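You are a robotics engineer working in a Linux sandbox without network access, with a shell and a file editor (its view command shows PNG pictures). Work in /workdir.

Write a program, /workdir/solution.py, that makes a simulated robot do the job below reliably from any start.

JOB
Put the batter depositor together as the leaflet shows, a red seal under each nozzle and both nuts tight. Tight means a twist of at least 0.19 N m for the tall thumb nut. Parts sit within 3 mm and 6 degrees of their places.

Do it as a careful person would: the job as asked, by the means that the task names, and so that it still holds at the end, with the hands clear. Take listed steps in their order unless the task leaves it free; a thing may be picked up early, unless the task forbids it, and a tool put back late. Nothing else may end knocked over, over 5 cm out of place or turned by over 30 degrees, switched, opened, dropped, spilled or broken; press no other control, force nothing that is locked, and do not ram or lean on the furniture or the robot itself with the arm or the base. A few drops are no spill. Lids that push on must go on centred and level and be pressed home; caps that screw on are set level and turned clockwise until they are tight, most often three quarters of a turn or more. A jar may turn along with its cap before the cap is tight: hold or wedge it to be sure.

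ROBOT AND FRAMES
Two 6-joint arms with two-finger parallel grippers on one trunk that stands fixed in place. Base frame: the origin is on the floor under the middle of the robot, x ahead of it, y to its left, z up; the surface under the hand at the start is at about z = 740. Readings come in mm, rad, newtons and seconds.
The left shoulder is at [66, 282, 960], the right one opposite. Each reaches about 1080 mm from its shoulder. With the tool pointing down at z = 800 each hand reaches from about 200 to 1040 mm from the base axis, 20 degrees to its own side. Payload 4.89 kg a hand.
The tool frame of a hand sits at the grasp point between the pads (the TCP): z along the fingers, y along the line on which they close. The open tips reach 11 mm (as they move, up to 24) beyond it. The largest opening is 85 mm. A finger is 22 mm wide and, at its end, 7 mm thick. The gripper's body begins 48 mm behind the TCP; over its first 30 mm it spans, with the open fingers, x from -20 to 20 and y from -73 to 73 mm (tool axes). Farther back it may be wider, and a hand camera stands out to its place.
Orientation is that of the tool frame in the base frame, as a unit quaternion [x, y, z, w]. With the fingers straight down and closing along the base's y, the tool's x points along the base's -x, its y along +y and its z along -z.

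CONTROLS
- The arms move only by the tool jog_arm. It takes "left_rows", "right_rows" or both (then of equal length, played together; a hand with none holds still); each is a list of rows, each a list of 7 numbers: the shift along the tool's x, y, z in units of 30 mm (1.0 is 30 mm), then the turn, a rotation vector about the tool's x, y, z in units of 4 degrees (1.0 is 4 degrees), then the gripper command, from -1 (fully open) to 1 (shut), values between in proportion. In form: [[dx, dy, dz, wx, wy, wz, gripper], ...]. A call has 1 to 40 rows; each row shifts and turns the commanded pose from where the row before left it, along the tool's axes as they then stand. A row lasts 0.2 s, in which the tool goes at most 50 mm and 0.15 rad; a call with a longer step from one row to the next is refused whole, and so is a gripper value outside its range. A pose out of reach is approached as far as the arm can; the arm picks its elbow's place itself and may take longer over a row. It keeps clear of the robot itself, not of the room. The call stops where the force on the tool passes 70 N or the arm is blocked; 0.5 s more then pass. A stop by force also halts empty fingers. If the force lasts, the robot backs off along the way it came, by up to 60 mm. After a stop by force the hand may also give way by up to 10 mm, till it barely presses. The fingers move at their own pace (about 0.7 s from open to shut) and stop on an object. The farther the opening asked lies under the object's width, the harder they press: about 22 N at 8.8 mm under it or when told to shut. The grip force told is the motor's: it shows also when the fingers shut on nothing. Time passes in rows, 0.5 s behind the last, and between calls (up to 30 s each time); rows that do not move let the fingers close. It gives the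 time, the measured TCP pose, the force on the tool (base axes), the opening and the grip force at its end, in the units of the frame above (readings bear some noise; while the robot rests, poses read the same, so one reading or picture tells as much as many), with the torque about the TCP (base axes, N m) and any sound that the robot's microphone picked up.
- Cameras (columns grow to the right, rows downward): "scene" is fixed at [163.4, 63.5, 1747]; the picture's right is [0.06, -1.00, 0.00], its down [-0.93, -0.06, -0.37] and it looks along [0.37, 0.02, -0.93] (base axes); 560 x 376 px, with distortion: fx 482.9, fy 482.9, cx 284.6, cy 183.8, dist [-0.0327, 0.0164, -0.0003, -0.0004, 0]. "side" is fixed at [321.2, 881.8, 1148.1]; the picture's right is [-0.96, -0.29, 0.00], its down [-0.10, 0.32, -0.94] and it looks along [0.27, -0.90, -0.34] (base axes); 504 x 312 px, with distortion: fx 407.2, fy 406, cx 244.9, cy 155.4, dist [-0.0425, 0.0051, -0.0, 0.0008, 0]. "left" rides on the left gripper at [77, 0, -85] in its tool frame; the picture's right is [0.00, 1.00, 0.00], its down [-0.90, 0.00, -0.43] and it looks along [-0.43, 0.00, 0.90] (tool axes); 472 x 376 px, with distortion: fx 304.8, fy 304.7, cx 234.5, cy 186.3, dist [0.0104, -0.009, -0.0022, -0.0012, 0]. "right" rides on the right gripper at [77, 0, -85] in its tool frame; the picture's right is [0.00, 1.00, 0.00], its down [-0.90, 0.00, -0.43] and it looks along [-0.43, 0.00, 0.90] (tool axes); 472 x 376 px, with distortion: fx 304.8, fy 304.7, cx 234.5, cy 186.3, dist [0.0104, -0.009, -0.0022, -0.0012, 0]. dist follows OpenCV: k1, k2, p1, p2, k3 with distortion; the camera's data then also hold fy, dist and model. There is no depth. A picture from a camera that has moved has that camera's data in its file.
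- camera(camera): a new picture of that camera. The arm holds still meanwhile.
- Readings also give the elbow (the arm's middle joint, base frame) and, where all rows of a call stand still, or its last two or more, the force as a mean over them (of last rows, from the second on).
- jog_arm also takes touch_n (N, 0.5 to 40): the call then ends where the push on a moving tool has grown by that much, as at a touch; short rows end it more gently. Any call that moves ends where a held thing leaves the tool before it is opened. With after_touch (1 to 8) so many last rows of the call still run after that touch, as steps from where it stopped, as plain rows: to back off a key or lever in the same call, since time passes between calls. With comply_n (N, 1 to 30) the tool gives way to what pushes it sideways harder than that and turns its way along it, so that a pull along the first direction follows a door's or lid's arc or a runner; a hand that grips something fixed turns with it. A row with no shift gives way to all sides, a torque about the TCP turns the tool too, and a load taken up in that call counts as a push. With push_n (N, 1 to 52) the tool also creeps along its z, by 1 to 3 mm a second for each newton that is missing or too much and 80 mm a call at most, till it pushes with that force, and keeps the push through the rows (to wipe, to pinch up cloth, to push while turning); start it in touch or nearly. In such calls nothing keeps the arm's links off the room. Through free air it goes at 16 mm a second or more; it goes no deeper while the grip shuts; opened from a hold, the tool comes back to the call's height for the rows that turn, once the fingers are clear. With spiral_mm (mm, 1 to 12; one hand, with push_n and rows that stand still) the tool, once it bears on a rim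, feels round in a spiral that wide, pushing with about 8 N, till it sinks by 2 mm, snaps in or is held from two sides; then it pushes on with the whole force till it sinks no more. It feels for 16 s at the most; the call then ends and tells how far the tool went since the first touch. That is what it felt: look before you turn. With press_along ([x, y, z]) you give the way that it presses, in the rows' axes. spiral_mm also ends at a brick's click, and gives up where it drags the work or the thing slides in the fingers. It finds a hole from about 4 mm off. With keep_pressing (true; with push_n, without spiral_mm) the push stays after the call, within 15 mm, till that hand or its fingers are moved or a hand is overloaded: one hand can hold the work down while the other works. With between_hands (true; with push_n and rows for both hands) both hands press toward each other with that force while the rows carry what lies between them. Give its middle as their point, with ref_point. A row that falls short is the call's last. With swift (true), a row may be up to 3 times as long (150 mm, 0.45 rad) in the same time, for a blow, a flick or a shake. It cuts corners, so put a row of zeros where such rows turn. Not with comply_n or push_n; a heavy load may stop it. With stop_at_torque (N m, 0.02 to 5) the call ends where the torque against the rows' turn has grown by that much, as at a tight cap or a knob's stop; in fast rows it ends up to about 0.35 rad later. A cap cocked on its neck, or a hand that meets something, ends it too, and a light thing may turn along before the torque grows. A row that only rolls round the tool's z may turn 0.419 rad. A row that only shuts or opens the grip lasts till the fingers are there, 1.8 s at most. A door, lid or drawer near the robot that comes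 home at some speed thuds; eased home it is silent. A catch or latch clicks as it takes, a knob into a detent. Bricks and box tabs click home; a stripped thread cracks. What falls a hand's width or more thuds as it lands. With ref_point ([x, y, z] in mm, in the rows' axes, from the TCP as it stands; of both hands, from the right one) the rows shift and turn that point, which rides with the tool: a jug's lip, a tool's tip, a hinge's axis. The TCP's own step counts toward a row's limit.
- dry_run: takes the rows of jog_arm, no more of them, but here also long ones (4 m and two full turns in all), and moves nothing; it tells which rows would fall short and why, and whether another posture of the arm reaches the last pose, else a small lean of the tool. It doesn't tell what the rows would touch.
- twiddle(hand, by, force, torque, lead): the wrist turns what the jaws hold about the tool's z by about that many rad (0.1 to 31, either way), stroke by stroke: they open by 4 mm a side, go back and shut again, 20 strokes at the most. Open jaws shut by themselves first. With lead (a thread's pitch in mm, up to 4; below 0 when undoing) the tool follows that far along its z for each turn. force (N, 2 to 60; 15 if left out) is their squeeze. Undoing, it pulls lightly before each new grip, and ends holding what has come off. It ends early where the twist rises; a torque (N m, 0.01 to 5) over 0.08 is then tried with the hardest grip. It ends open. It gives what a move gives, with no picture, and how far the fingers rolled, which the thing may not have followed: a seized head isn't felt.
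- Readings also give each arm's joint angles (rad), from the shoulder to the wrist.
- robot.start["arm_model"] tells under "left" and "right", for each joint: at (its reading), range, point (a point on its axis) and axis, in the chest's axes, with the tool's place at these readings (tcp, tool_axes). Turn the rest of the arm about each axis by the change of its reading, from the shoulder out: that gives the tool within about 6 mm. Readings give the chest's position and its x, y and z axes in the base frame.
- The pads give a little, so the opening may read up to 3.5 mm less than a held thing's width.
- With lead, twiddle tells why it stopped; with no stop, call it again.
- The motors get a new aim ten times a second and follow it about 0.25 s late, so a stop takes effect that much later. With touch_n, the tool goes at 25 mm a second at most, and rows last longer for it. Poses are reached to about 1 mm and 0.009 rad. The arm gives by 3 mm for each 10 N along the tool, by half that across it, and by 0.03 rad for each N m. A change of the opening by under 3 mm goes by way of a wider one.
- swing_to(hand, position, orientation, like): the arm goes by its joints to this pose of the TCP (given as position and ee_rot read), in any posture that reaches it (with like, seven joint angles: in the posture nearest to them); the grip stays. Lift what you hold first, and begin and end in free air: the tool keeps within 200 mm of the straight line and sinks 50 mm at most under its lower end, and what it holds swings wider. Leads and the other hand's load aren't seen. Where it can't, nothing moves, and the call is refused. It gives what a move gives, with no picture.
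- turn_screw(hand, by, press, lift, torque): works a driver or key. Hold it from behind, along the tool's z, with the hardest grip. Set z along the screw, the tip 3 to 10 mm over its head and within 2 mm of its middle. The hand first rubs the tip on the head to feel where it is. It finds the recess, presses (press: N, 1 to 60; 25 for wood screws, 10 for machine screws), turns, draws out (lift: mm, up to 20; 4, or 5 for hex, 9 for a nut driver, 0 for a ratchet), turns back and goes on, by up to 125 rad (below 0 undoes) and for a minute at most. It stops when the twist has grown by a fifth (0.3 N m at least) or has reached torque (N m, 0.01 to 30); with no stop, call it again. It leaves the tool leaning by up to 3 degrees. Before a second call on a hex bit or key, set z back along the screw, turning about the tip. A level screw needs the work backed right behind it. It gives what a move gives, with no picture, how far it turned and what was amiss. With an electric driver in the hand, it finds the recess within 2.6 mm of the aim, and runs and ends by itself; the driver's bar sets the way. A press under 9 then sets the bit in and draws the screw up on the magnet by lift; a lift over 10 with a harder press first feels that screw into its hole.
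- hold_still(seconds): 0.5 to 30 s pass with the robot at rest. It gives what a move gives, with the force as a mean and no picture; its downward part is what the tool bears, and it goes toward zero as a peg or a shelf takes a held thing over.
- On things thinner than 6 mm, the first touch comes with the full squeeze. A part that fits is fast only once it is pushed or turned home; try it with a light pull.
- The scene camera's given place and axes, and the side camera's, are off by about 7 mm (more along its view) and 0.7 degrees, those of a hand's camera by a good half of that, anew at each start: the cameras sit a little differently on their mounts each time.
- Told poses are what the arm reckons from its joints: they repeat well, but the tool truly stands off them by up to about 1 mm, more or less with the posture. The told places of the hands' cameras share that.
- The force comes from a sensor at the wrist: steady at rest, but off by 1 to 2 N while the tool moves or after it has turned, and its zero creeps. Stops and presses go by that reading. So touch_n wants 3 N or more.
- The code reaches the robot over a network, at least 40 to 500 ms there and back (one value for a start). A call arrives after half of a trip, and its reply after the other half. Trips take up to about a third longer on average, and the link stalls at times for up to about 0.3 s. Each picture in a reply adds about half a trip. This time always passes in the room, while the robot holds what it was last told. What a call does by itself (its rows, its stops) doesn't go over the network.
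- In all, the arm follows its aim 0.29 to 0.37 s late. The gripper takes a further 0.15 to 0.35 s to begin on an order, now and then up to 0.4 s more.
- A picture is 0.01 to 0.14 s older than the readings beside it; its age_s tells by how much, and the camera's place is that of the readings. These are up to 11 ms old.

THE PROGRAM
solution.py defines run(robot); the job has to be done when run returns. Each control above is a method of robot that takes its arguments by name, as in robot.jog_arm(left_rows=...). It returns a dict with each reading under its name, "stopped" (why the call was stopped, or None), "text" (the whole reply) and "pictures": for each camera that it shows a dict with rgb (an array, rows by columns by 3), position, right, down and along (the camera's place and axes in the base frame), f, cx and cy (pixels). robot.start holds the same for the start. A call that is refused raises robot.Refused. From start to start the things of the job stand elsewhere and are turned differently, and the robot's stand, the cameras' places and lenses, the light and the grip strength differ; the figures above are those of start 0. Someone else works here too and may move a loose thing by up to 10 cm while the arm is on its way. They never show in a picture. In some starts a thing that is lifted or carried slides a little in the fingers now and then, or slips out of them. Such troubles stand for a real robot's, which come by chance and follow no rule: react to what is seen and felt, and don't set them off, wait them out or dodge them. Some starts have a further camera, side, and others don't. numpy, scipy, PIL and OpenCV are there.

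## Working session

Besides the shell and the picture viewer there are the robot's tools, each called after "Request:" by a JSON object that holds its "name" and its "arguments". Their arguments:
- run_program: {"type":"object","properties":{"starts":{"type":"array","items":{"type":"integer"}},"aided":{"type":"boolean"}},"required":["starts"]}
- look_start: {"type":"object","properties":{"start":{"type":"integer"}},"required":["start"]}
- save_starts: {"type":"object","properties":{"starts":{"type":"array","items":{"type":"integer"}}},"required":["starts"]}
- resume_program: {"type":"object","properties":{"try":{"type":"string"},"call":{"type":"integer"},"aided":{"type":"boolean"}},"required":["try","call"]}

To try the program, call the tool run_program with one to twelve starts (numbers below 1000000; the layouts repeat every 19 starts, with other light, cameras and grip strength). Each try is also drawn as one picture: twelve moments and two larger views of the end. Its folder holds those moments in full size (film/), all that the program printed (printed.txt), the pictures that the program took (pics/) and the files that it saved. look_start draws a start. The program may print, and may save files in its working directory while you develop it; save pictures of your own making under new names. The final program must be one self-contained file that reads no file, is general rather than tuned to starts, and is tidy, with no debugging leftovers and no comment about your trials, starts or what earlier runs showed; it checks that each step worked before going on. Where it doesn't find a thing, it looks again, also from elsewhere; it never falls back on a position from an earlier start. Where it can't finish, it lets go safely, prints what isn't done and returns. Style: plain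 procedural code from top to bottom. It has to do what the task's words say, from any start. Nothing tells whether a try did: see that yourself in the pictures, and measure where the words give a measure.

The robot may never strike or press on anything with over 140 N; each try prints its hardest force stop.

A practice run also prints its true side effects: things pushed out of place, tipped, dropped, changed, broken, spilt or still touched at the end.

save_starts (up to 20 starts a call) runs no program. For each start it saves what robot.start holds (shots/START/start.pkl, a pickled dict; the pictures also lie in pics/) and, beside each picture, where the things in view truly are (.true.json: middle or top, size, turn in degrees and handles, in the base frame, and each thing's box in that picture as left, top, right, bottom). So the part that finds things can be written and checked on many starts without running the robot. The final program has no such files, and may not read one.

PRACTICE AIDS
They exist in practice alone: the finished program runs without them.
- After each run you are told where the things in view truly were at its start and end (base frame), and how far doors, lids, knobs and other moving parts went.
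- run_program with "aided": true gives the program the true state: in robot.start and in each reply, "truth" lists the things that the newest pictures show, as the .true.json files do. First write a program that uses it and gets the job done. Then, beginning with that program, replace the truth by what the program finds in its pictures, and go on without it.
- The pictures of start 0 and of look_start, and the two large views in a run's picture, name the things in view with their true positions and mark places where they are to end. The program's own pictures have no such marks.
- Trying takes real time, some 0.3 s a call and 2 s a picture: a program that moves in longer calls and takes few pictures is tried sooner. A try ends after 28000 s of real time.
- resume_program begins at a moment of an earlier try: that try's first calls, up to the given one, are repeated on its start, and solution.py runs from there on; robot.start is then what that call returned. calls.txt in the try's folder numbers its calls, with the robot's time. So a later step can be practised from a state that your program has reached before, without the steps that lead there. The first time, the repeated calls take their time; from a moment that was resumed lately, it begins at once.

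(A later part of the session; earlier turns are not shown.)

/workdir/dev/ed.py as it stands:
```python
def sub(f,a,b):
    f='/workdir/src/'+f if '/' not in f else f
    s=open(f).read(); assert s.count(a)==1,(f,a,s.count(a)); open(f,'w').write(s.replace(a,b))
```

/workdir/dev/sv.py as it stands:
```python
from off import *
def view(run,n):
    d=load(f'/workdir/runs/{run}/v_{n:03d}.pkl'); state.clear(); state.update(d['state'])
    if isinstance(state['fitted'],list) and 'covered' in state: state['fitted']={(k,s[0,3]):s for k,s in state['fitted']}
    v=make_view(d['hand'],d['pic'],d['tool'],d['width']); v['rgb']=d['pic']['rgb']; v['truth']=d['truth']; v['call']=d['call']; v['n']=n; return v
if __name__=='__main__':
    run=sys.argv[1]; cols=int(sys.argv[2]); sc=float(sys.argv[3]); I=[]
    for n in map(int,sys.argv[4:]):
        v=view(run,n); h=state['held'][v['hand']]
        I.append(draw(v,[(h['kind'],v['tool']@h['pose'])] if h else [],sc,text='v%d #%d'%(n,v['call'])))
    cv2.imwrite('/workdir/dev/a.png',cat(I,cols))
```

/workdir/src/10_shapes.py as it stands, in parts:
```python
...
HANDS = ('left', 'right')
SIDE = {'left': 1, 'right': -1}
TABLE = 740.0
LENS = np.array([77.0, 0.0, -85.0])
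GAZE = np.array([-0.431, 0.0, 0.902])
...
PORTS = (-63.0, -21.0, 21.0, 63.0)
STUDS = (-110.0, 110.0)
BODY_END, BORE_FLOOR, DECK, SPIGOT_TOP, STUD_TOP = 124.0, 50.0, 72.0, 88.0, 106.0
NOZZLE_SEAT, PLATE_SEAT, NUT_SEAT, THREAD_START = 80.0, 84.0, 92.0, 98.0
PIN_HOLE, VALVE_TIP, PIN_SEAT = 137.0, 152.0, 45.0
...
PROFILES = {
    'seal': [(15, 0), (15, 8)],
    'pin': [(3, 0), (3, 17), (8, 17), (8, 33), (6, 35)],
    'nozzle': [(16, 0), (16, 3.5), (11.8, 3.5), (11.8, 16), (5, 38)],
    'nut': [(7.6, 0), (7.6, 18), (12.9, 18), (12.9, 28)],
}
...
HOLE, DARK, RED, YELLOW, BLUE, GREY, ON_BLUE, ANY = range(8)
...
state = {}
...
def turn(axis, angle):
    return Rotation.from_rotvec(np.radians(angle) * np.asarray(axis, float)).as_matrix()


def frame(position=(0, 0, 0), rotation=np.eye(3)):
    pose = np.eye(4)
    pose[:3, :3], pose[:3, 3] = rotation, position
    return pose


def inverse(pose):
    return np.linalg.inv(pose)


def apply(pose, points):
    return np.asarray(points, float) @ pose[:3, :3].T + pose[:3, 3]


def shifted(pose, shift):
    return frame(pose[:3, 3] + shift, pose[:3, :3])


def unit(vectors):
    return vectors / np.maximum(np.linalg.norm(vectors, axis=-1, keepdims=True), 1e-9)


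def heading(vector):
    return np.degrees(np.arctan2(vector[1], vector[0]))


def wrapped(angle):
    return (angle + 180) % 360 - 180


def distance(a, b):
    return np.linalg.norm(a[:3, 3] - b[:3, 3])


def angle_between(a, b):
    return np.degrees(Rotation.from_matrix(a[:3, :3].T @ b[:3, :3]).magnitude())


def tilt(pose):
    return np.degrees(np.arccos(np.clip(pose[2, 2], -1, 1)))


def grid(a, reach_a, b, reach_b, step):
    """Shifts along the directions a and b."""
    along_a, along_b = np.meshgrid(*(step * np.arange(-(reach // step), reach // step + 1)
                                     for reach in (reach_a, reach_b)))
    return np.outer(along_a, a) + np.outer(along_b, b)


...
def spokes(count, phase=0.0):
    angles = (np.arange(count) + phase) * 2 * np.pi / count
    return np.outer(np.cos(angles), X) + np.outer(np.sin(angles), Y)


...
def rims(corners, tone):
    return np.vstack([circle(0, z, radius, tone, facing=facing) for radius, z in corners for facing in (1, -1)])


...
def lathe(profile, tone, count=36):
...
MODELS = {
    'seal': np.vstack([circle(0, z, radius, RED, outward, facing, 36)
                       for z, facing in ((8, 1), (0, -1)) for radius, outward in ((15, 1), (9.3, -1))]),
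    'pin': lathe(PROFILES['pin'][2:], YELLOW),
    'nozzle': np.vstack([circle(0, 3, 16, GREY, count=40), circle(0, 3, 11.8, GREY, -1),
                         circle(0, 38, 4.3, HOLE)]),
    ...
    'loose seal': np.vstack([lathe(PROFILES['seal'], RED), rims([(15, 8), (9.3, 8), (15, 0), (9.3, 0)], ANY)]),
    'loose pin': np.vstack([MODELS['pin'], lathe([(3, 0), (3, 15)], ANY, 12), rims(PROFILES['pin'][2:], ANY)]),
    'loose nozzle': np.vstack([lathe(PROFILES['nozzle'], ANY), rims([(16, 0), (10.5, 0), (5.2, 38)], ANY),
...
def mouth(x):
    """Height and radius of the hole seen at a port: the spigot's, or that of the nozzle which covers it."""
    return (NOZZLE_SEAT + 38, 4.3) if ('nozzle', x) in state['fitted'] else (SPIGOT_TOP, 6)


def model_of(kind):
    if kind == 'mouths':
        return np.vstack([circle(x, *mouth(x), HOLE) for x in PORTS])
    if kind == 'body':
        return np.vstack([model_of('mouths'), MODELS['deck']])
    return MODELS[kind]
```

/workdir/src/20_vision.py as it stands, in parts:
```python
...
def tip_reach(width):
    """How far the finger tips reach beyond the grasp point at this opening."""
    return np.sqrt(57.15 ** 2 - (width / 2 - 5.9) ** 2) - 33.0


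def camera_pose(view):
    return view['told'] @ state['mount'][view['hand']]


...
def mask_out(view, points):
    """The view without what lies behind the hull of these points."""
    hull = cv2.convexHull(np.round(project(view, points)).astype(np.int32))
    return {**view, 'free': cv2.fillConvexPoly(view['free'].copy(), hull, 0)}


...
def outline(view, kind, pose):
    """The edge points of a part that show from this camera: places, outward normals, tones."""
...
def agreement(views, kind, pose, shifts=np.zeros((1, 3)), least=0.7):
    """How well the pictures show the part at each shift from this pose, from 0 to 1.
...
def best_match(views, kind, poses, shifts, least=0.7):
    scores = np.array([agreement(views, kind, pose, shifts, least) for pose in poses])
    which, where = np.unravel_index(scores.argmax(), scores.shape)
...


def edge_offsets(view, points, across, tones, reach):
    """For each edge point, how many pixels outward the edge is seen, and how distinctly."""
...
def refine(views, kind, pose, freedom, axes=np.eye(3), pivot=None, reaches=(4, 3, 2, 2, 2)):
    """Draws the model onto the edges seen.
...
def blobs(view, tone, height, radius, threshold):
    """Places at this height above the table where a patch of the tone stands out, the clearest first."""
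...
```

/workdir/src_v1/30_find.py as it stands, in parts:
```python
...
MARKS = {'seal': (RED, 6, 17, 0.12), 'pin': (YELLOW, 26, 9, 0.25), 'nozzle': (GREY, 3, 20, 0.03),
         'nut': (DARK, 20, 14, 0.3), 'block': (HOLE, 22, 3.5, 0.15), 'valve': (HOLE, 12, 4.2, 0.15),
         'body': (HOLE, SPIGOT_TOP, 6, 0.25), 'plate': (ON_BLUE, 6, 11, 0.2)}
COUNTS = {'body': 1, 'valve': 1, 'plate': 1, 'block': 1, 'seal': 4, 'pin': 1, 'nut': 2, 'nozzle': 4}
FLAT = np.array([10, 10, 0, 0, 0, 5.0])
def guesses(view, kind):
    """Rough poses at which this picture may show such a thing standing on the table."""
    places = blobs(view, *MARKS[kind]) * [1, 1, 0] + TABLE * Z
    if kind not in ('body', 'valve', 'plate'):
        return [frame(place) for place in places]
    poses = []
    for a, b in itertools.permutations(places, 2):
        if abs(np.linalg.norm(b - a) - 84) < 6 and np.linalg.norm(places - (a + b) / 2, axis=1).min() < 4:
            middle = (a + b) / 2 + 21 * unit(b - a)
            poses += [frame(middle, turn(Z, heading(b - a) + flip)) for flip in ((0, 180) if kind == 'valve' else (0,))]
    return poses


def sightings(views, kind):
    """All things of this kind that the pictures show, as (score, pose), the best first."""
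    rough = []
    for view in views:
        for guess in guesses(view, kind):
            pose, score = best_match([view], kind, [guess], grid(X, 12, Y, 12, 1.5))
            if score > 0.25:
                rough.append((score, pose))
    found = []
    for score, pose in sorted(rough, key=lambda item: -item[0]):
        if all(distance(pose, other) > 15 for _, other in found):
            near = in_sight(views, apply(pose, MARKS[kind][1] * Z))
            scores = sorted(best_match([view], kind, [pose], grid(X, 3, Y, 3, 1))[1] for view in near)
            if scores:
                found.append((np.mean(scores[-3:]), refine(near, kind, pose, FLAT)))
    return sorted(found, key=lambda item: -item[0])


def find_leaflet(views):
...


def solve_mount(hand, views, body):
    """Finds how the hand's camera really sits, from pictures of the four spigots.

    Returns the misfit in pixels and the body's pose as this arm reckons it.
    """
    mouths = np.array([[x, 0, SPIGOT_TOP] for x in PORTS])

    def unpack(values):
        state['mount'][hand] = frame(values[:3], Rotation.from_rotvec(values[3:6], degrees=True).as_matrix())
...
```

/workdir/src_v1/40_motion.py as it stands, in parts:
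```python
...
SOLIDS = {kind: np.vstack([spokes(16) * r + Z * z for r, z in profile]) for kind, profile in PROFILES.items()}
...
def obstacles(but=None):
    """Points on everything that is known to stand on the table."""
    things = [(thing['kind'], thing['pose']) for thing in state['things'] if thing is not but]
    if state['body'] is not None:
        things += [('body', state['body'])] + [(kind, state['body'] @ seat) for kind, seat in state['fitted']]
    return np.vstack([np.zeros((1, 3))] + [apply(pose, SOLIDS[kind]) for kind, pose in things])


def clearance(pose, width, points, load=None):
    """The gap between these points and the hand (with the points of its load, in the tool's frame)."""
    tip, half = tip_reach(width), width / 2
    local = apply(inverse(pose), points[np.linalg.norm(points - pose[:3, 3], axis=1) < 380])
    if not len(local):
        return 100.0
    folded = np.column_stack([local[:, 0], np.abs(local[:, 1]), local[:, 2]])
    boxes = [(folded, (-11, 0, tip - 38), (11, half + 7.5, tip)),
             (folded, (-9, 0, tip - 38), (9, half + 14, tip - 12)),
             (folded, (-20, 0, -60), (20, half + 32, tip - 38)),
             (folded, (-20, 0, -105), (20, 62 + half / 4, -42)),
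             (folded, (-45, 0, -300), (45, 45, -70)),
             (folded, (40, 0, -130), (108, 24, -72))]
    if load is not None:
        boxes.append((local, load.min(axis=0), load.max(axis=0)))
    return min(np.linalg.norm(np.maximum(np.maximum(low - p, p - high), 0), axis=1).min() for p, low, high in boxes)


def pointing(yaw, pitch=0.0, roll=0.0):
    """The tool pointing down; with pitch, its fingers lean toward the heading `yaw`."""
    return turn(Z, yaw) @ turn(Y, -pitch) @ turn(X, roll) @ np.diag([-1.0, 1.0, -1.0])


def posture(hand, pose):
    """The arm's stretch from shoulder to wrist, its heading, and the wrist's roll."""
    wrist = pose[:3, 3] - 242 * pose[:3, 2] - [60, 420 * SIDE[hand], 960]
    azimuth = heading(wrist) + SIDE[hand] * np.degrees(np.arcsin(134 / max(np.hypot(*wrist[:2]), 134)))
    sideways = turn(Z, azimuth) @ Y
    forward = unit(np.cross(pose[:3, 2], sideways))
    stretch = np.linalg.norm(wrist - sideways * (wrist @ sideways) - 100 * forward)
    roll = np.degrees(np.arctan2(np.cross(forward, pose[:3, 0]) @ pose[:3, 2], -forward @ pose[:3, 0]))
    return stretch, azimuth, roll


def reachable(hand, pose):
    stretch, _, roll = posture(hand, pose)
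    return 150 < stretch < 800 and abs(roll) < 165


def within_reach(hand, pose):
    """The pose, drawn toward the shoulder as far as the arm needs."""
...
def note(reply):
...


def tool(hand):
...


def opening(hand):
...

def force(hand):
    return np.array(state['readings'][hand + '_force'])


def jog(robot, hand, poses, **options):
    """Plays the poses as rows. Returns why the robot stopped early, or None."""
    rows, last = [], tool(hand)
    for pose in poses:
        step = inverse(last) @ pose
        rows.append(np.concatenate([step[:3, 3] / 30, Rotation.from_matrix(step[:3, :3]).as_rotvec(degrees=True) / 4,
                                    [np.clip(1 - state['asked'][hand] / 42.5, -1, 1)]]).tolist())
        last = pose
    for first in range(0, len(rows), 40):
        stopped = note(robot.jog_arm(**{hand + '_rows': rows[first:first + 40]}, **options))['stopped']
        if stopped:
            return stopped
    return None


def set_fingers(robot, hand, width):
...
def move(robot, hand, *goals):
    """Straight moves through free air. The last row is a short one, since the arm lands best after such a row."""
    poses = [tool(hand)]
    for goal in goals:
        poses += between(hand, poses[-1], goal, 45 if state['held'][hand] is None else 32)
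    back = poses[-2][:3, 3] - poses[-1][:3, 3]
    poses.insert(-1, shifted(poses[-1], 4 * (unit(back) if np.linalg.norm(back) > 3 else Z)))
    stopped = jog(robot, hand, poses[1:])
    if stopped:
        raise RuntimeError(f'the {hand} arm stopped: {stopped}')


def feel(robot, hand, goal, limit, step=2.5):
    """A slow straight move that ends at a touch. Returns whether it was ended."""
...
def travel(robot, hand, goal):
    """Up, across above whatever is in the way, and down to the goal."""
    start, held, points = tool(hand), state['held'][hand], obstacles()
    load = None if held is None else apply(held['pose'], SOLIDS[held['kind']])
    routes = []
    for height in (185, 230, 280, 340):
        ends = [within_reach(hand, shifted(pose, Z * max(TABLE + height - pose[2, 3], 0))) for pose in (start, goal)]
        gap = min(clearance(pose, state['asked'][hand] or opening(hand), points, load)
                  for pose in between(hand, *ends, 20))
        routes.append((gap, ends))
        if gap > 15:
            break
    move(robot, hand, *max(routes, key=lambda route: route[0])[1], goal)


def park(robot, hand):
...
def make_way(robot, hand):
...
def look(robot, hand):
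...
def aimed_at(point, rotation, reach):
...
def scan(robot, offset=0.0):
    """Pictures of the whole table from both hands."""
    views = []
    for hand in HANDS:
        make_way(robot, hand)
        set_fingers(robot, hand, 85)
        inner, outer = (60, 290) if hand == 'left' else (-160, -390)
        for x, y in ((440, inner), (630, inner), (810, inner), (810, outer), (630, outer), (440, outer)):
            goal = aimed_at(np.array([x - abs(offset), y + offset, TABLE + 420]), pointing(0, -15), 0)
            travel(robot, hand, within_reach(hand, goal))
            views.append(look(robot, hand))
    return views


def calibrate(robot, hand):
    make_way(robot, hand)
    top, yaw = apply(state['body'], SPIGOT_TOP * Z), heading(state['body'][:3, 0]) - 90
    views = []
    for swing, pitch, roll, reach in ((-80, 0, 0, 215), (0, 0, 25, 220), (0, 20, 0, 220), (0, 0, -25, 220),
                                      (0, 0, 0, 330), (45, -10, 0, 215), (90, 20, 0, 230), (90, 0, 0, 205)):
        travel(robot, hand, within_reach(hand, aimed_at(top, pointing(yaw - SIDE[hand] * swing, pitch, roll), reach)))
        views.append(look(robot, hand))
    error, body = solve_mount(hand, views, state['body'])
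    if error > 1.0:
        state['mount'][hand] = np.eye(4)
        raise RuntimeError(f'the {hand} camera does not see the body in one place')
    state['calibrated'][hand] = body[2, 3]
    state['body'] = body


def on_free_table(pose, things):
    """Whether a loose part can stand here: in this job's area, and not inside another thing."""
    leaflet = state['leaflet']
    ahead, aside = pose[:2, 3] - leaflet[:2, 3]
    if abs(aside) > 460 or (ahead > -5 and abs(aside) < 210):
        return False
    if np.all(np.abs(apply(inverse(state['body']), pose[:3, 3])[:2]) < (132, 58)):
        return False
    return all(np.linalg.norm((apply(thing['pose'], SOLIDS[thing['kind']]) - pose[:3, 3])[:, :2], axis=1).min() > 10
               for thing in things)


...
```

```bash
cd /workdir && cat > src/50_task.py <<'E'


# ---------------------------------------------------------------- picking up and setting down

# How a part is gripped: its width there, the point of contact in its own frame, how far the
# finger tips pass that point, and the height in its frame below which they must not come.
GRIPS = {'valve': (14, (-30, 0, 6), 4.5, 1.2), 'pin': (16, (0, 0, 29), 9.5, 18), 'seal': (30, (0, 0, 5.5), 4, 1.2),
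         'nozzle': (23.6, (0, 0, 13), 7.5, 5), 'plate': (38, (0, 0, 5.5), 4, 1.2), 'nut': (26, (0, 0, 23), 10, 6)}
TOPPLED_GRIPS = {**GRIPS, 'nozzle': (32, (0, 0, 2), 5, -99), 'seal': (30, (0, 0, 4), 5, -99)}
SPARE = 14.0
PITCHES = (-55, -45, -35, -20, 0, 8, 16, 24, 35)


def grip_of(kind, pose):
    return (GRIPS if tilt(pose) < 45 else TOPPLED_GRIPS)[kind]


def skew(tool_pose, pose):
    """The angle between the fingers and the part's way down onto its seat."""
    return 180 - tilt(inverse(tool_pose) @ pose)


def grasp_pose(kind, pose, rotation):
    """The tool's pose that takes the part as deep and as centrally as the table and the part allow."""
    width, contact, bite, shoulder = grip_of(kind, pose)
    floor = apply(pose, SOLIDS[kind])[:, 2].min() + 1.2
    offsets = grid(X, 8, Z, bite - 1.5, 0.5)
    tips = apply(pose, contact) + (offsets + bite * Z) @ rotation.T
    corners = np.array([tips + side * rotation[:, 0] for side in (11, -11)])
    excess = np.maximum(floor - corners[..., 2], shoulder - apply(inverse(pose), corners)[..., 2]).max(axis=0)
    best = np.argmin(np.linalg.norm(offsets * [0.5, 0, 1], axis=1) + 100 * np.maximum(excess, 0))
    return frame(tips[best] - rotation[:, 2] * tip_reach(width), rotation)


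def lie(kind, pose):
    """The heading of a part's length, and the turns from it at which the hand can take it."""
    if kind not in PROFILES:
        return heading(pose[:3, 0]), (0, 180)
    if 8 < tilt(pose) < 172:
        return heading(pose[:3, 2]), (0, 180)
    return 0, range(-180, 180, 15)


def plan_grasp(thing, seat):
    """The cost, hand, turn and pitch of the best way to take this thing to the seat."""
    kind, pose, points = thing['kind'], thing['pose'], obstacles(but=thing)
    along, turns = lie(kind, pose)
    above_seat = frame(apply(state['body'] @ seat, 90 * Z), pointing(0))
    options = []
    for hand, yaw, pitch in itertools.product(HANDS, turns, PITCHES):
        rotation = pointing(along + yaw, pitch)
        aslant = skew(frame(rotation=rotation), pose)
        if aslant > max(tilt(pose), 24) + 1:
            continue
        grasp = grasp_pose(kind, pose, rotation)
        if reachable(hand, grasp) and reachable(hand, shifted(grasp, 50 * Z)):
            gap = clearance(hand, grasp, grip_of(kind, pose)[0] + SPARE, points)
            fit_hand = reachable(hand, above_seat) and (kind, hand) != ('valve', 'left')
            cost = (3 * max(15 - gap, 0) + 40 * max(4 - gap, 0) + 1.5 * aslant + (0 if fit_hand else 100)
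                    + abs(wrapped(along + yaw + 60 * SIDE[hand])) / 20
                    - SIDE[hand] * np.clip(pose[1, 3] - state['body'][1, 3], -150, 150) / 15)
            if gap > 0:
                options.append((cost, hand, yaw, pitch))
    return min(options, default=(np.inf, None, 0, 0))


def pick(robot, kind, seat):
    plans = [(plan_grasp(thing, seat), thing) for thing in state['things'] if thing['kind'] == kind]
    if not plans:
        raise RuntimeError(f'no loose {kind} is in sight')
    (_, hand, yaw, pitch), thing = min(plans, key=lambda plan: plan[0][0])
    if hand is None:
        raise RuntimeError(f'no hand can get at the {kind}')
    width = grip_of(kind, thing['pose'])[0]
    make_way(robot, hand)
    state['asked'][hand] = width + SPARE
    grasp = grasp_pose(kind, thing['pose'], pointing(lie(kind, thing['pose'])[0] + yaw, pitch))
    travel(robot, hand, grasp @ frame(-45 * Z))
    pose, score = locate(look(robot, hand), kind if tilt(thing['pose']) < 8 else 'loose ' + kind, thing['pose'])
    if score < (0.45 if kind in PROFILES else 0.7):
        state['missed'].append(thing['pose'])
        raise RuntimeError(f'the {kind} is not where it was')
    grasp = grasp_pose(kind, pose, pointing(lie(kind, pose)[0] + yaw, pitch))
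    move(robot, hand, grasp @ frame(-36 * Z))
    if feel(robot, hand, grasp, 6, 4):
        raise RuntimeError(f'the fingers met something beside the {kind}')
    set_fingers(robot, hand, 0)
    if not width - 5 < opening(hand) < width + 2:
        set_fingers(robot, hand, max(width, opening(hand)) + SPARE)
        raise RuntimeError(f'the fingers missed the {kind}')
    in_hand = inverse(tool(hand)) @ pose
    in_hand[1, 3] -= apply(in_hand, grip_of(kind, pose)[1])[1]
    state['held'] = {'hand': hand, 'kind': kind, 'pose': in_hand, 'width': width, 'tries': 0}
    state['things'] = [other for other in state['things'] if other is not thing]
    view = look(robot, hand)
    state['held']['seen'] = in_hand
    state['held']['seen'] = seen_in_hand(view)


def let_go(robot):
    hand = state['held']['hand']
    set_fingers(robot, hand, state['held']['width'] + 12)
    state['held'] = None
    move(robot, hand, tool(hand) @ frame(-50 * Z))


def set_down(robot):
    """Puts the held part on a free spot of the table, as upright as the hand can turn it."""
    held, points = state['held'], obstacles()
    hand, axis = held['hand'], held['pose'][:3, 2]
    pitch = np.clip(np.degrees(np.arctan2(-axis[0], -axis[2])), PITCHES[0], PITCHES[-1])
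    ends = np.vstack([load_of(hand), [[side, 0, tip_reach(held['width'])] for side in (11, -11)]])
    middle = np.array([state['leaflet'][0, 3] - 270, state['leaflet'][1, 3], TABLE])
    options = []
    for spot, yaw in itertools.product(middle + grid(X, 160, Y, 320, 32), range(-135, 180, 45)):
        rotation = pointing(yaw, pitch)
        pose = frame(spot - (ends @ rotation[2]).min() * Z, rotation)
        if reachable(hand, pose) and reachable(hand, shifted(pose, 60 * Z)):
            gap = clearance(hand, pose, held['width'] + 12, points, load_of(hand))
            room = np.linalg.norm(points - spot, axis=1).min()
            options.append((10 * max(25 - gap, 0) + max(110 - room, 0) + abs(spot[1]) / 8
                            + abs(wrapped(yaw + 90 * SIDE[hand])) / 10, pose))
    pose = min(options, key=lambda option: option[0])[1]
    travel(robot, hand, shifted(pose, 25 * Z))
    feel(robot, hand, shifted(pose, -10 * Z), 4)
    let_go(robot)
    state['unsure'] = True


# ---------------------------------------------------------------- fitting the parts

# For each kind of part, in the leaflet's order: where along the body, how high, and how long its way in is.
SEATS = {'valve': ((0.0,), BORE_FLOOR, BODY_END + VALVE_TIP), 'pin': ((PIN_HOLE,), PIN_SEAT, 17),
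         'seal': (PORTS, DECK, 16), 'nozzle': (PORTS[::-1], NOZZLE_SEAT, 8), 'plate': ((0.0,), PLATE_SEAT, 34),
         'nut': (STUDS, THREAD_START, 8)}


def seat_of(kind, x):
    return frame([x, 0, SEATS[kind][1]])


def plan_seat(seat):
    """The seat, turned about the upright so that the hand has room and its camera looks along the body."""
    held, points = state['held'], obstacles()
    hand, options = held['hand'], []
    across = heading(inverse(held['pose'])[:3, 1])
    for spin in {'valve': (0,), 'plate': (0, 180)}.get(held['kind'], np.arange(0, 360, 45) - across):
        turned = seat @ frame(rotation=turn(Z, spin))
        pose = state['body'] @ turned @ inverse(held['pose'])
        if held['kind'] == 'valve' or reachable(hand, pose) and reachable(hand, shifted(pose, 60 * Z)):
            gap = clearance(hand, shifted(pose, 8 * Z), held['width'] + 12, points, between_fingers=held['width'])
            options.append((100 * max(3 - gap, 0) + 300 * abs(np.cos(np.radians(across + spin)))
                            + abs(wrapped(across + spin + 90 * SIDE[hand])), turned))
    if not options:
        raise RuntimeError(f'the {hand} hand does not reach the seat')
    return min(options, key=lambda option: option[0])[1]


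def sight_seat(robot, seat, offset):
    """Holds the part near its seat and looks at both. Returns the tool's pose that has it seated."""
    held = state['held']
    hand = held['hand']
    travel(robot, hand, state['body'] @ shifted(seat, offset) @ inverse(held['pose']))
    view = look(robot, hand)
    seen = seen_in_hand(view)
    held['pose'], held['seen'] = seen @ inverse(held['seen']) @ held['pose'], seen
    view = mask_out(view, apply(view['tool'], load_of(hand)))
    if held['kind'] == 'pin':
        expected = state['body'] @ frame([PIN_HOLE, 0, BORE_FLOOR + 12])
        hole, score = locate(view, 'pin hole', expected)
        if score > 0.6:
            return shifted(state['body'] @ seat, hole[:3, 3] - expected[:3, 3]) @ inverse(held['pose'])
    elif check_body([view]):
        return state['body'] @ seat @ inverse(held['pose'])
    raise RuntimeError(f'the seat of the {held["kind"]} is not where it was')


def lower_onto(robot, seat):
    """Lowers the held part onto its seat, feeling for the way in if it meets a rim."""
    hand, kind = state['held']['hand'], state['held']['kind']
    depth = SEATS[kind][2]
    goal = sight_seat(robot, seat, (0, 50, 65) if kind == 'plate' else (0, 0, depth + 42))
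    move(robot, hand, shifted(goal, Z * (depth + 20)), shifted(goal, Z * (depth + 6)))
    touched = feel(robot, hand, shifted(goal, -5 * Z), 5)
    for reach in (1.0, 1.6):
        if not touched or tool(hand)[2, 3] < goal[2, 3] + 0.8:
            break
        here = tool(hand)
        down = (-here[2, :3]).tolist()
        if kind == 'plate':
            centre = here @ state['held']['pose']
            sways = [frame(rotation=turn(Z, 1.2 * reach * side)) for side in (1, -1)]
            sways += [frame(1.5 * reach * way) for way in spokes(4)]
            poses = [pose for sway in sways for pose in [centre @ sway @ inverse(centre) @ here] * 3 + [here]]
            jog(robot, hand, poses + [here], push_n=4, press_along=down)
        else:
            jog(robot, hand, [here] * 3, push_n=8, spiral_mm=3.5 * reach, press_along=down)
    short = tool(hand)[2, 3] - goal[2, 3]
    if not touched or short > 4:
        move(robot, hand, shifted(tool(hand), Z * (depth + 20 - short)))
        raise RuntimeError(f'the {kind} does not go onto its seat')
    let_go(robot)


def slide_valve_in(robot, seat):
    """Finds the bore with the valve's tip and slides the valve in until the fingers near the body."""
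    hand, depth = state['held']['hand'], SEATS['valve'][2]
    goal = sight_seat(robot, seat, (-60, 50, 80))
    way, aside = state['body'][:3, :2].T
    entry = shifted(goal, -way * depth)
    move(robot, hand, shifted(entry, -15 * way + 80 * Z), shifted(entry, -15 * way))
    for left, up in ((0, 0), (0, 3), (0, -3), (3, 0), (-3, 0), (0, 6), (0, -6)):
        aim = shifted(entry, left * aside + up * Z)
        move(robot, hand, shifted(aim, -8 * way))
        if not feel(robot, hand, shifted(aim, 15 * way), 4):
            break
    else:
        move(robot, hand, shifted(entry, -20 * way))
        raise RuntimeError('the valve does not enter the bore')
    feel(robot, hand, shifted(aim, 155 * way), 7, 5)
    if (tool(hand) - entry)[:3, 3] @ way < 70:
        feel(robot, hand, shifted(aim, -20 * way), 15, 5)
        raise RuntimeError('the valve binds in the bore')
    let_go(robot)


def push_valve_home(robot):
    """Pushes a valve that sticks out of the bore home with the finger tips, if there is one."""
    hand, body = 'right', state['body']
    way, rotation = body[:3, 0], pointing(heading(body[:3, 0]))
    make_way(robot, hand)
    state['asked'][hand] = 85
    travel(robot, hand, within_reach(hand, aimed_at(apply(body, [-260, 0, DECK]), rotation, 290)))
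    middle = shifted(body @ seat_of('valve', 0), -120 * way)
    valve, score = best_match([look(robot, hand)], 'handle', [middle], grid(way, 122, body[:3, 1], 4, 1))
    if score < 0.6:
        return
    out = -apply(inverse(body), valve[:3, 3])[0]
    home = frame(apply(body, [-154 - 11, 0, BORE_FLOOR + 2 + tip_reach(0)]), rotation)
    state['asked'][hand] = 4
    move(robot, hand, shifted(home, -way * (out + 18) + 70 * Z), shifted(home, -way * (out + 18)))
    if not feel(robot, hand, shifted(home, -6 * way), 8, 5):
        feel(robot, hand, shifted(home, 2 * way), 4)
    state['asked'][hand] = 60
    move(robot, hand, shifted(tool(hand), -8 * way), shifted(tool(hand), -8 * way + 90 * Z))


def fit(robot, kind, x):
    """One try at getting a part of this kind onto its seat. It may only get as far as righting one."""
    seat = seat_of(kind, x)
    if state['held'] is None:
        pick(robot, kind, seat)
    held = state['held']
    hand = held['hand']
    held['tries'] += 1
    if held['tries'] > 2 or (kind, hand) == ('valve', 'left') or skew(np.eye(4), held['pose']) > (58 if kind == 'pin' else 32):
        set_down(robot)
        return
    if kind == 'valve':
        slide_valve_in(robot, seat)
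        push_valve_home(robot)
    else:
        lower_onto(robot, plan_seat(seat))
    if not seen_in_place([look(robot, hand)], kind, seat) and not seen_in_place(inspect_body(robot), kind, seat):
        raise RuntimeError(f'the {kind} is not seen on its seat')
    state['fitted'][kind, x] = seat


# ---------------------------------------------------------------- tightening

TWIST = 0.27
PITCH = 1.0


def turn_nut(robot, x, down_to):
    """Screws the nut down to this height, or until it is tight. Returns whether it is tight."""
    seat = state['fitted']['nut', x]
    hand = 'left' if (state['body'] @ seat)[1, 3] > 0 else 'right'
    rotation = pointing(heading(state['body'][:3, 0]) - 90 - 90 * SIDE[hand])
    make_way(robot, hand)
    state['asked'][hand] = GRIPS['nut'][0] + SPARE
    travel(robot, hand, shifted(grasp_pose('nut', state['body'] @ seat, rotation), 45 * Z))
    nut, score = locate(look(robot, hand), 'loose nut', state['body'] @ seat)
    if score < 0.4 or distance(nut, state['body'] @ seat) > 4:
        raise RuntimeError('a nut is not seen on its stud')
    if feel(robot, hand, grasp_pose('nut', state['body'] @ seat, rotation), 6, 4):
        raise RuntimeError('the fingers met something beside the nut')
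    height, tight = seat[2, 3], False
    while height > down_to + 0.1 and not tight:
        reply = note(robot.twiddle(hand=hand, by=min((height - down_to) * 2 * np.pi / PITCH, 31), torque=TWIST, lead=PITCH))
        state['asked'][hand] = GRIPS['nut'][0] + SPARE
        height -= max(reply['fingers rolled'], 1) * PITCH / (2 * np.pi)
        tight = 'rose to the torque' in reply['text']
        seat[2, 3] = max(height, NUT_SEAT)
    move(robot, hand, shifted(tool(hand), 50 * Z))
    return tight


def run_nut_down(robot, x):
    """Brings the nut just short of the plate, so that tightening the other one cannot tip the plate."""
    turn_nut(robot, x, NUT_SEAT + 0.5)
    state['done'].add(('run down', x))


def tighten_nut(robot, x):
    if not turn_nut(robot, x, NUT_SEAT - 3):
        raise RuntimeError('a nut does not get tight')
    state['done'].add(('tight', x))


# ---------------------------------------------------------------- the job

TRIES = 8


def take_stock(robot, kind):
    """After a trouble: finds out what is held, where everything is, and which seats of this kind are filled."""
    note(robot.hold_still(seconds=1.0))
    held = state['held']
    if held is not None and opening(held['hand']) < min(held['width'] - 8, 8):
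        print(f'The {held["kind"]} has slipped out of the fingers.')
        state['held'] = None
    if state['held'] is not None:
        inspect_body(robot)
    else:
        first = state['leaflet'] is None
        survey(robot)
        if kind in SEATS and not first:
            views = inspect_body(robot)
            if kind == 'valve' and not any(thing['kind'] == kind for thing in state['things']):
                push_valve_home(robot)
                views = inspect_body(robot)
            state['fitted'].update({(kind, x): seat_of(kind, x) for x in SEATS[kind][0]
                                    if seen_in_place(views, kind, seat_of(kind, x))})
    state['unsure'] = False


def is_done(step):
    return step in state['fitted'] or step in state['done']


def carry_out(robot, step):
    kind, x = step
    for _ in range(TRIES):
        try:
            if state['unsure']:
                take_stock(robot, kind)
            if is_done(step):
                break
            if kind == 'run down':
                run_nut_down(robot, x)
            elif kind == 'tight':
                tighten_nut(robot, x)
            else:
                fit(robot, kind, x)
        except (RuntimeError, robot.Refused) as trouble:
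            print(f'Trouble: {trouble}.')
            state['unsure'] = True
    return is_done(step)


def run(robot):
    state.update(readings=dict(robot.start), mount={hand: np.eye(4) for hand in HANDS}, calibrated={},
                 wood={hand: [] for hand in HANDS}, asked={hand: 85 for hand in HANDS}, held=None, body=None,
                 leaflet=None, things=[], missed=[], fitted={}, done=set(), surveys=0, unsure=True)
    steps = [(kind, x) for kind in SEATS for x in SEATS[kind][0]]
    steps += [('run down', STUDS[1]), ('tight', STUDS[0]), ('tight', STUDS[1])]
    for step in steps:
        if not carry_out(robot, step):
            break
    try:
        if state['held'] is not None:
            set_down(robot)
        if all(is_done(step) for step in steps):
            views = inspect_body(robot)
            for (kind, x), seat in state['fitted'].items():
                if kind != 'seal' and not seen_in_place(views, kind, seat):
                    print(f'The last look does not confirm the {kind} at {x:+.0f} mm.')
        for hand in HANDS:
            park(robot, hand)
    except (RuntimeError, robot.Refused) as trouble:
        print(f'Trouble while finishing: {trouble}.')
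    undone = [f'{kind} at {x:+.0f} mm' for kind, x in steps if not is_done((kind, x))]
    print('Not done: ' + ', '.join(undone) + '.' if undone else 'The depositor is put together and both nuts are tight.')
E
cd dev; python3 - <<'E'
from ed import sub
f='40_motion.py'
sub(f,"[(kind, state['body'] @ seat) for kind, seat in state['fitted']]","[(kind, state['body'] @ seat) for (kind, _), seat in state['fitted'].items()]")
s=open('../src/'+f).read()
a=s.index("def clearance("); b=s.index("def pointing(")
s=s[:a]+s[b:]
a=s.index("def posture("); b=s.index("def reachable(")
s=s[:a]+'''def arm_points(hand, pose):
    """The arm's heading, and the places of its two last wrist joints and of the forearm's end."""
    wrist = pose[:3, 3] - 242 * pose[:3, 2]
    ray = wrist - SHOULDER * [1, SIDE[hand], 1]
    azimuth = heading(ray) + SIDE[hand] * np.degrees(np.arcsin(134 / max(np.hypot(*ray[:2]), 134)))
    sideways = turn(Z, azimuth) @ Y
    knuckle = wrist - 100 * unit(np.cross(pose[:3, 2], sideways))
    return azimuth, wrist, knuckle, knuckle - sideways * (ray @ sideways)


def posture(hand, pose):
    """The arm's stretch from the shoulder to the forearm's end, its heading, and the wrist's roll."""
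    azimuth, wrist, knuckle, forearm = arm_points(hand, pose)
    forward = unit(wrist - knuckle)
    roll = np.degrees(np.arctan2(np.cross(forward, pose[:3, 0]) @ pose[:3, 2], -forward @ pose[:3, 0]))
    return np.linalg.norm(forearm - SHOULDER * [1, SIDE[hand], 1]), azimuth, roll


def clearance(hand, pose, width, points, load=None, between_fingers=0.0):
    """The gap from these points to the hand, the wrist and the load (points in the tool's frame)."""
    tip, half = tip_reach(width), width / 2
    points = np.vstack([points[np.linalg.norm(points - pose[:3, 3], axis=1) < 380], np.zeros(3)])
    local = apply(inverse(pose), points)
    folded = np.column_stack([local[:, 0], np.abs(local[:, 1]), local[:, 2]])
    boxes = [(folded, (-11, between_fingers / 2, tip - 38), (11, half + 7.5, tip)),
             (folded, (-9, between_fingers / 2, tip - 38), (9, half + 14, tip - 12)),
             (folded, (-20, 0, -60), (20, half + 32, tip - 38)),
             (folded, (-20, 0, -105), (20, 62 + half / 4, -42)),
             (folded, (-45, 0, -300), (45, 45, -70)),
             (folded, (40, 0, -130), (108, 24, -72))]
    if load is not None:
        boxes.append((local, load.min(axis=0), load.max(axis=0)))
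    gaps = [np.linalg.norm(np.maximum(np.maximum(low - p, p - high), 0), axis=1).min() for p, low, high in boxes]
    gaps += [min(np.linalg.norm(points - joint, axis=1).min(), joint[2] - TABLE) - 70 for joint in arm_points(hand, pose)[1:]]
    return min(gaps)


'''+s[b:]
a=s.index("def on_free_table")
s=s[:a]+'''def inspect_body(robot):
    """Close pictures of the body from three sides. Follows it if it has been moved."""
    hand = state['held']['hand'] if state['held'] else 'left' if state['body'][1, 3] > 0 else 'right'
    for reach in (270, 400, 270):
        views = look_around(robot, hand, apply(state['body'], 100 * Z), [(0, 0, 24, reach), (0, 15, 0, reach), (0, 0, -24, reach)])
        if reach == 400:
            find_body(views)
        elif check_body(views):
            return views
    raise RuntimeError('the body is not seen clearly')


def on_free_table(pose, things):
    """Whether a loose part can stand here: in this job's area, and not inside another thing."""
    ahead, aside = pose[:2, 3] - state['leaflet'][:2, 3]
    if abs(aside) > 540 or (ahead > -5 and abs(aside) < 210):
        return False
    if np.all(np.abs(apply(inverse(state['body']), pose[:3, 3])[:2]) < (132, 58)):
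        return False
    return all(np.linalg.norm((apply(thing['pose'], SOLIDS[thing['kind']]) - pose[:3, 3])[:, :2], axis=1).min() > 10
               for thing in things)


def survey(robot):
    """Finds the body, the leaflet and all loose parts, each time from other places; calibrates the cameras once."""
    views = scan(robot, (0, 45, -45)[state['surveys'] % 3])
    state['surveys'] += 1
    find_body(views)
    for hand in HANDS:
        if hand not in state['calibrated']:
            calibrate(robot, hand)
    state['leaflet'] = find_leaflet([view for view in views if view['told'][0, 3] > 680])[0]
    state['things'] = find_things(views)


def find_things(views):
    things = [{'kind': 'leaflet', 'pose': state['leaflet']}]
    for kind in ('plate', 'valve', 'block', 'seal', 'pin', 'nut', 'nozzle'):
        loose = COUNTS[kind] - sum(fitted == kind for fitted, _ in state['fitted'])
        if loose:
            ranked = [(0.2 * (abs(pose[1, 3] - state['leaflet'][1, 3]) > 450) - score
                       + 0.2 * sum(distance(pose, other) < 12 for other in state['missed']), pose)
                      for score, pose in sightings(views, kind)
                      if score > (0.45 if kind == 'nozzle' else 0.8) and on_free_table(pose, things)]
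            things += [{'kind': kind, 'pose': pose} for _, pose in sorted(ranked, key=lambda item: item[0])[:loose]]
    return things
'''
a=s.index("def calibrate("); b=s.index("    error, body = solve_mount")
s=s[:a]+'''def look_around(robot, hand, point, aims):
    """Pictures of the point. An aim is a swing from the body's front, a pitch, a roll and a distance."""
    make_way(robot, hand)
    if load_of(hand) is None:
        state['asked'][hand] = 85
    views = []
    for swing, pitch, roll, reach in aims:
        rotation = pointing(heading(state['body'][:3, 0]) - 90 - SIDE[hand] * swing, pitch, roll)
        travel(robot, hand, within_reach(hand, aimed_at(point, rotation, reach)))
        view = look(robot, hand)
        views.append(view if load_of(hand) is None else mask_out(view, apply(view['tool'], load_of(hand))))
    return views


def calibrate(robot, hand):
    views = look_around(robot, hand, apply(state['body'], SPIGOT_TOP * Z),
                        [(-80, 0, 0, 215), (0, 0, 25, 220), (0, 20, 0, 220), (0, 0, -25, 220),
                         (0, 0, 0, 330), (45, -10, 0, 215), (90, 20, 0, 230), (90, 0, 0, 205)])
'''+s[b:]
open('../src/'+f,'w').write(s)
sub(f,'''def force(hand):
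    return np.array(state['readings'][hand + '_force'])
''','''def load_of(hand):
    """Points on what this hand holds, in the tool's frame, or None."""
    held = state['held']
    return apply(held['pose'], SOLIDS[held['kind']]) if held and held['hand'] == hand else None
''')
sub(f,"45 if state['held'][hand] is None else 32","45 if load_of(hand) is None else 32")
sub(f,'''    start, held, points = tool(hand), state['held'][hand], obstacles()
    load = None if held is None else apply(held['pose'], SOLIDS[held['kind']])
''','''    start, points = tool(hand), obstacles()
''')
sub(f,"clearance(pose, state['asked'][hand] or opening(hand), points, load)","clearance(hand, pose, state['asked'][hand] or opening(hand), points, load_of(hand))")
sub(f,'''        if stopped:
            return stopped
    return None
''','''        if load_of(hand) is not None and opening(hand) < state['held']['width'] - 8:
            raise RuntimeError(f'the grip on the {state["held"]["kind"]} is lost')
        if stopped:
            return stopped
    return None
''')
sub(f,"        set_fingers(robot, hand, 85)\n        inner, outer","        inner, outer")
sub(f,"""            travel(robot, hand, within_reach(hand, goal))
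            views.append(look(robot, hand))
    return views


def look_around""","""            travel(robot, hand, within_reach(hand, goal))
            set_fingers(robot, hand, 85)
            views.append(look(robot, hand))
    return views


def look_around""")
sub('10_shapes.py',"LENS = np","SHOULDER = np.array([60.0, 420.0, 960.0])\nLENS = np")
f='30_find.py'
sub(f,"         'body': (HOLE, SPIGOT_TOP, 6, 0.25), 'plate'","         'plate'")
sub(f,"COUNTS = {'body': 1, ","COUNTS = {")
sub(f,"    places = blobs(view, *MARKS[kind]) * [1, 1, 0] + TABLE * Z\n","    marks = {(HOLE, *mouth(x), 0.25) for x in PORTS} if kind == 'body' else [MARKS[kind]]\n    places = np.vstack([blobs(view, *mark) for mark in marks]) * [1, 1, 0] + TABLE * Z\n")
sub(f,"apply(pose, MARKS[kind][1] * Z)","apply(pose, model_of(kind)[:, :3].mean(axis=0))")
sub(f,'''def solve_mount(''','''def find_body(views):
    """Keeps the body's pose if the pictures bear it out, and finds it anew if not."""
    if state['body'] is not None and best_match(views, 'mouths', [state['body']], grid(X, 2, Y, 2, 1))[1] > 0.6:
        return
    bodies = sightings(views, 'body')
    if not bodies or bodies[0][0] < 0.5:
        raise RuntimeError('the body is not in sight')
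    body = bodies[0][1]
    state['body'] = body @ frame(rotation=turn(Z, 0 if body[1, 0] > 0 else 180))


def solve_mount(''')
open('../src/'+f,'a').write('''

# ---------------------------------------------------------------- checks from close by

def locate(view, kind, pose):
    pose, _ = best_match([view], kind, [pose], grid(X, 9, Y, 9, 1), 0.4)
    pose = refine([view], kind, pose, FLAT)
    return pose, agreement([view], kind, pose, least=0.4)[0]


def check_body(views):
    """Whether the body is still in its place, which it then corrects.

    Nozzles have some play on the spigots, so a small shift of all four is not taken for the body's.
    """
    body = shifted(state['body'], Z * (state['calibrated'][views[0]['hand']] - state['body'][2, 3]))
    pose, _ = best_match(views, 'mouths', [body], grid(X, 4, Y, 4, 1), 0.25)
    pose = refine(views, 'mouths', pose, np.array([2, 2, 0, 0, 0, 0.1 * len(views) ** 2]))
    if agreement(views, 'mouths', pose, least=0.25)[0] < 0.55:
        return False
    covered = all(('nozzle', x) in state['fitted'] for x in PORTS)
    state['body'] = body if covered and distance(pose, body) < 1.5 and angle_between(pose, body) < 0.6 else pose
    return True


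def seen_in_hand(view):
    """The held part's pose in the tool's frame. It can have slid and turned between the pads since the last look."""
    held = state['held']
    model, pose, axes = 'loose ' + held['kind'], view['tool'] @ held['seen'], view['tool'][:3, :3]
    pivot = apply(view['tool'], 18 * Z)
    slides = grid(axes[:, 0], 6, axes[:, 2], 10, 1)
    options = []
    for angle in np.arange(-3, 4) * (5 if held['kind'] in PROFILES else 2):
        turned = frame(pivot, turn(axes[:, 1], angle)) @ frame(-pivot) @ pose
        scores = agreement([view], model, turned, slides, 0.3) - np.abs(slides @ axes) @ [0.04, 0, 0.02] - 0.015 * abs(angle)
        options.append((scores.max(), shifted(turned, slides[scores.argmax()])))
    pose = max(options, key=lambda option: option[0])[1]
    freedom = np.array([1, 0.3, 1.5, 0, 2, 0 if held['kind'] in PROFILES else 0.5])
    return inverse(view['tool']) @ refine([view], model, pose, freedom, axes, pivot)


def measure_seat(views, kind, seat):
    model, pose = 'handle' if kind == 'valve' else 'loose ' + kind, state['body'] @ seat
    freedom = {'valve': [3, 0.5, 0.3, 0, 0, 0], 'plate': [0.5, 0.5, 3, 1, 1, 0.3]}.get(kind, [0.4, 0.4, 1.5, 0, 0, 0])
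    found = refine(views, model, pose, np.array(freedom), pose[:3, :3])
    return agreement(views, model, found, least=0.4)[0], np.abs(apply(inverse(pose) @ found, SOLIDS[kind]) - SOLIDS[kind]).max()


def seen_in_place(views, kind, seat):
    score, off = measure_seat(views, kind, seat)
    return score > 0.4 and off < 2.8
''')
sub('./sv.py',"h=state['held'][v['hand']]","h=state['held']")
sub('./sv.py',"if isinstance(state['fitted'],list) and 'covered' in state: state['fitted']={(k,s[0,3]):s for k,s in state['fitted']}","if 'covered' in state: state['fitted']={(k,s[0,3]):s for k,s in state['fitted']}; state['held']=state['held'][d['hand']]; state['held'] and state['held'].update(hand=d['hand'],seen=state['held']['pose'])")
E
cat > t7.py <<'E'
from sv import *
R='008_start0'
for n,k,x in [(38,'pin',137),(36,'pin',137),(43,'seal',-63),(48,'seal',-21),(58,'seal',63),(43,'seal',-21),(63,'nozzle',63),(68,'nozzle',21),(73,'nozzle',-21),(78,'nozzle',-63),(63,'nozzle',21),(58,'nozzle',63),(83,'plate',0),(78,'plate',0),(83,'nut',-110),(92,'nut',-110),(78,'valve',0),(92,'valve',0),(26,'valve',0),(21,'valve',0)]:
    v=view(R,n); print(n,k,x,np.round(measure_seat([v],k,seat_of(k,x)),2))
v=view(R,92); print(np.round(measure_seat([v],'nut',frame([-110,0,88])),2))
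for r,n in (('009_start0',4),('010_start0',7)):
    v=view(r,n); print(r,np.round(measure_seat([v],'plate',seat_of('plate',0)),2),[np.round(measure_seat([v],'nozzle',seat_of('nozzle',x)),2) for x in PORTS])
def d(p,q): return np.r_[(p[:3,3]-q[:3,3]),Rotation.from_matrix(p[:3,:3]@q[:3,:3].T).as_rotvec(degrees=True)[1:]].round(1)
for n in (29,35,40,45,50,55,60,65,70,75,80,85,94):
    v=view(R,n); p=state['held']['pose']; a=seen_in_hand(v)
    v=view(R,n+1); state['held']['seen']=a; b=seen_in_hand(v)
    b0=state['body']; ok=check_body([mask_out(v,apply(v['tool'],load_of(v['hand'])))])
    print(n,state['held']['kind'],d(a,p),d(b,a),ok,d(state['body'],b0))
E
python3 t7.py
```

```text
38 pin 137 [0.74 2.52]
36 pin 137 [0.15 1.96]
43 seal -63 [0.93 0.17]
48 seal -21 [0.91 0.42]
58 seal 63 [0.88 0.25]
43 seal -21 [0.18 1.46]
63 nozzle 63 [0.73 0.56]
68 nozzle 21 [0.85 0.22]
73 nozzle -21 [0.86 0.47]
78 nozzle -63 [0.86 0.58]
63 nozzle 21 [0.68 4.41]
58 nozzle 63 [0.25 1.02]
83 plate 0 [0.63 3.57]
78 plate 0 [0.5  0.44]
83 nut -110 [-0.02  0.34]
92 nut -110 [0.07 1.55]
78 valve 0 [0.7 0.4]
92 valve 0 [0.48 0.73]
26 valve 0 [0. 0.]
21 valve 0 [0.06 0.59]
[0.63 0.4 ]
009_start0 [0.62 4.29] [array([0.38, 0.65]), array([0.43, 0.59]), array([0.48, 1.16]), array([0.65, 0.89])]
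010_start0 [0.64 0.77] [array([0.37, 0.76]), array([0.47, 1.05]), array([0.49, 1.29]), array([0.56, 0.66])]
29 valve [ 0.   0.8 -0.4 -0.1 -0. ] [-0.4 -0.4 -0.1 -0.  -0. ] True [-0.2  0.3  0.   0.  -0. ]
35 pin [-0.7  0.4  1.1 -0.3 -0. ] [-1.   0.1  0.5 -0.9 -0. ] True [ 0.8  0.2 -0.6  0.   0. ]
40 seal [-0.7  0.4 -0.  -0.3  0. ] [-0.1  0.1  0.3  1.5  0. ] True [ 0.   0.1 -0.6  0.   0. ]
45 seal [-1.   0.5 -0.5 -0.3 -0. ] [ 0.2 -0.  -0.3  1.  -0. ] True [ 0.3 -0.   0.   0.   0. ]
50 seal [-0.7  0.3  0.1 -0.4 -0. ] [-0.1 -0.  -0.2  1.7  0. ] True [ 0.  0.  0.  0. -0.]
55 seal [-0.6  0.7 -0.4 -0.5 -0. ] [-0.8 -0.3  1.1  1.3 -0. ] True [0.3 0.3 0.  0.  0. ]
60 nozzle [0.4 0.4 0.9 1.6 0. ] [-1.1 -0.3  1.3 -0.3 -0. ] True [-0.1 -0.6  0.6  0.   0. ]
65 nozzle [0.4 0.3 0.9 1.5 0. ] [-1.2 -0.3 -0.1 -1.2 -0. ] True [-0.3 -0.1  0.   0.   0. ]
70 nozzle [ 0.1  0.5  0.9  1.4 -0. ] [-0.7 -0.3  0.9 -0.1  0. ] True [ 0.  0.  0.  0. -0.]
75 nozzle [-0.1  0.5  1.1  0.9 -0. ] [-0.6 -0.4 -0.2 -0.4  0. ] True [-0.3  0.1  0.   0.   0. ]
80 plate [-0.7  0.3  1.3 -0.5 -0.1] [ 0.9 -0.  -1.6  1.1 -0.1] True [ 0.   0.  -0.6  0.   0. ]
85 nut [-0.2  0.2  0.5  1.2  0. ] [-0.2  0.1  0.8  0.8  0. ] True [0.  0.  0.6 0.  0. ]
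94 nut [ 0.   0.3  0.4  1.7 -0. ] [-1.4 -0.2  1.8  0.  -0. ] True [0. 0. 0. 0. 0.]
```

```bash
cd /workdir/dev; cat > t8.py <<'E'
from sv import *
R='008_start0'
V=[]
v=view(R,34); p=locate(v,'pin',frame([718.7,134.9,740]))[0]; V.append((v,p))
v=view(R,36); V.append((v,v['tool']@state['held']['pose']))
for n in (38,58): v=view(R,n); V.append((v,frame([596.5,222.0,783.7])))
for r in (7.6,7.8,8):
  for z0 in (17,18,19):
    out=[]
    for z1,r2 in ((33,6),(32.5,6),(33.5,6.5)):
        PROFILES['pin']=[(3,0),(3,z0),(r,z0),(r,z1),(r2,35)]
        MODELS['loose pin']=np.vstack([lathe(PROFILES['pin'][2:],YELLOW),rims(PROFILES['pin'][3:],ANY)])
        E=[]
        for v,p in V:
            q=refine([v],'loose pin',p,np.array([1,1,.3,0,0,0]))
            pts,nr,t=outline(v,'loose pin',q); o,s=edge_offsets(v,pts,unit((nr@camera_pose(v)[:3,:3])[:,:2]),t,2)
            E.append((np.sum(s*np.abs(o))/max(s.sum(),1e-6),distance(p,q)))
        out.append(np.mean(E,0))
    print(r,z0,*out)
E
python3 t8.py
```

```text
7.6 17 [0.52 0.42] [0.55 0.34] [0.64 0.62]
7.6 18 [0.52 0.49] [0.55 0.42] [0.58 0.71]
7.6 19 [0.57 0.56] [0.61 0.47] [0.6  0.83]
7.8 17 [0.42 0.43] [0.43 0.35] [0.66 0.52]
7.8 18 [0.37 0.46] [0.38 0.39] [0.59 0.58]
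7.8 19 [0.38 0.54] [0.46 0.44] [0.53 0.69]
8 17 [0.35 0.48] [0.38 0.36] [0.61 0.56]
8 18 [0.32 0.48] [0.3  0.38] [0.6  0.58]
8 19 [0.28 0.52] [0.31 0.43] [0.53 0.66]
```

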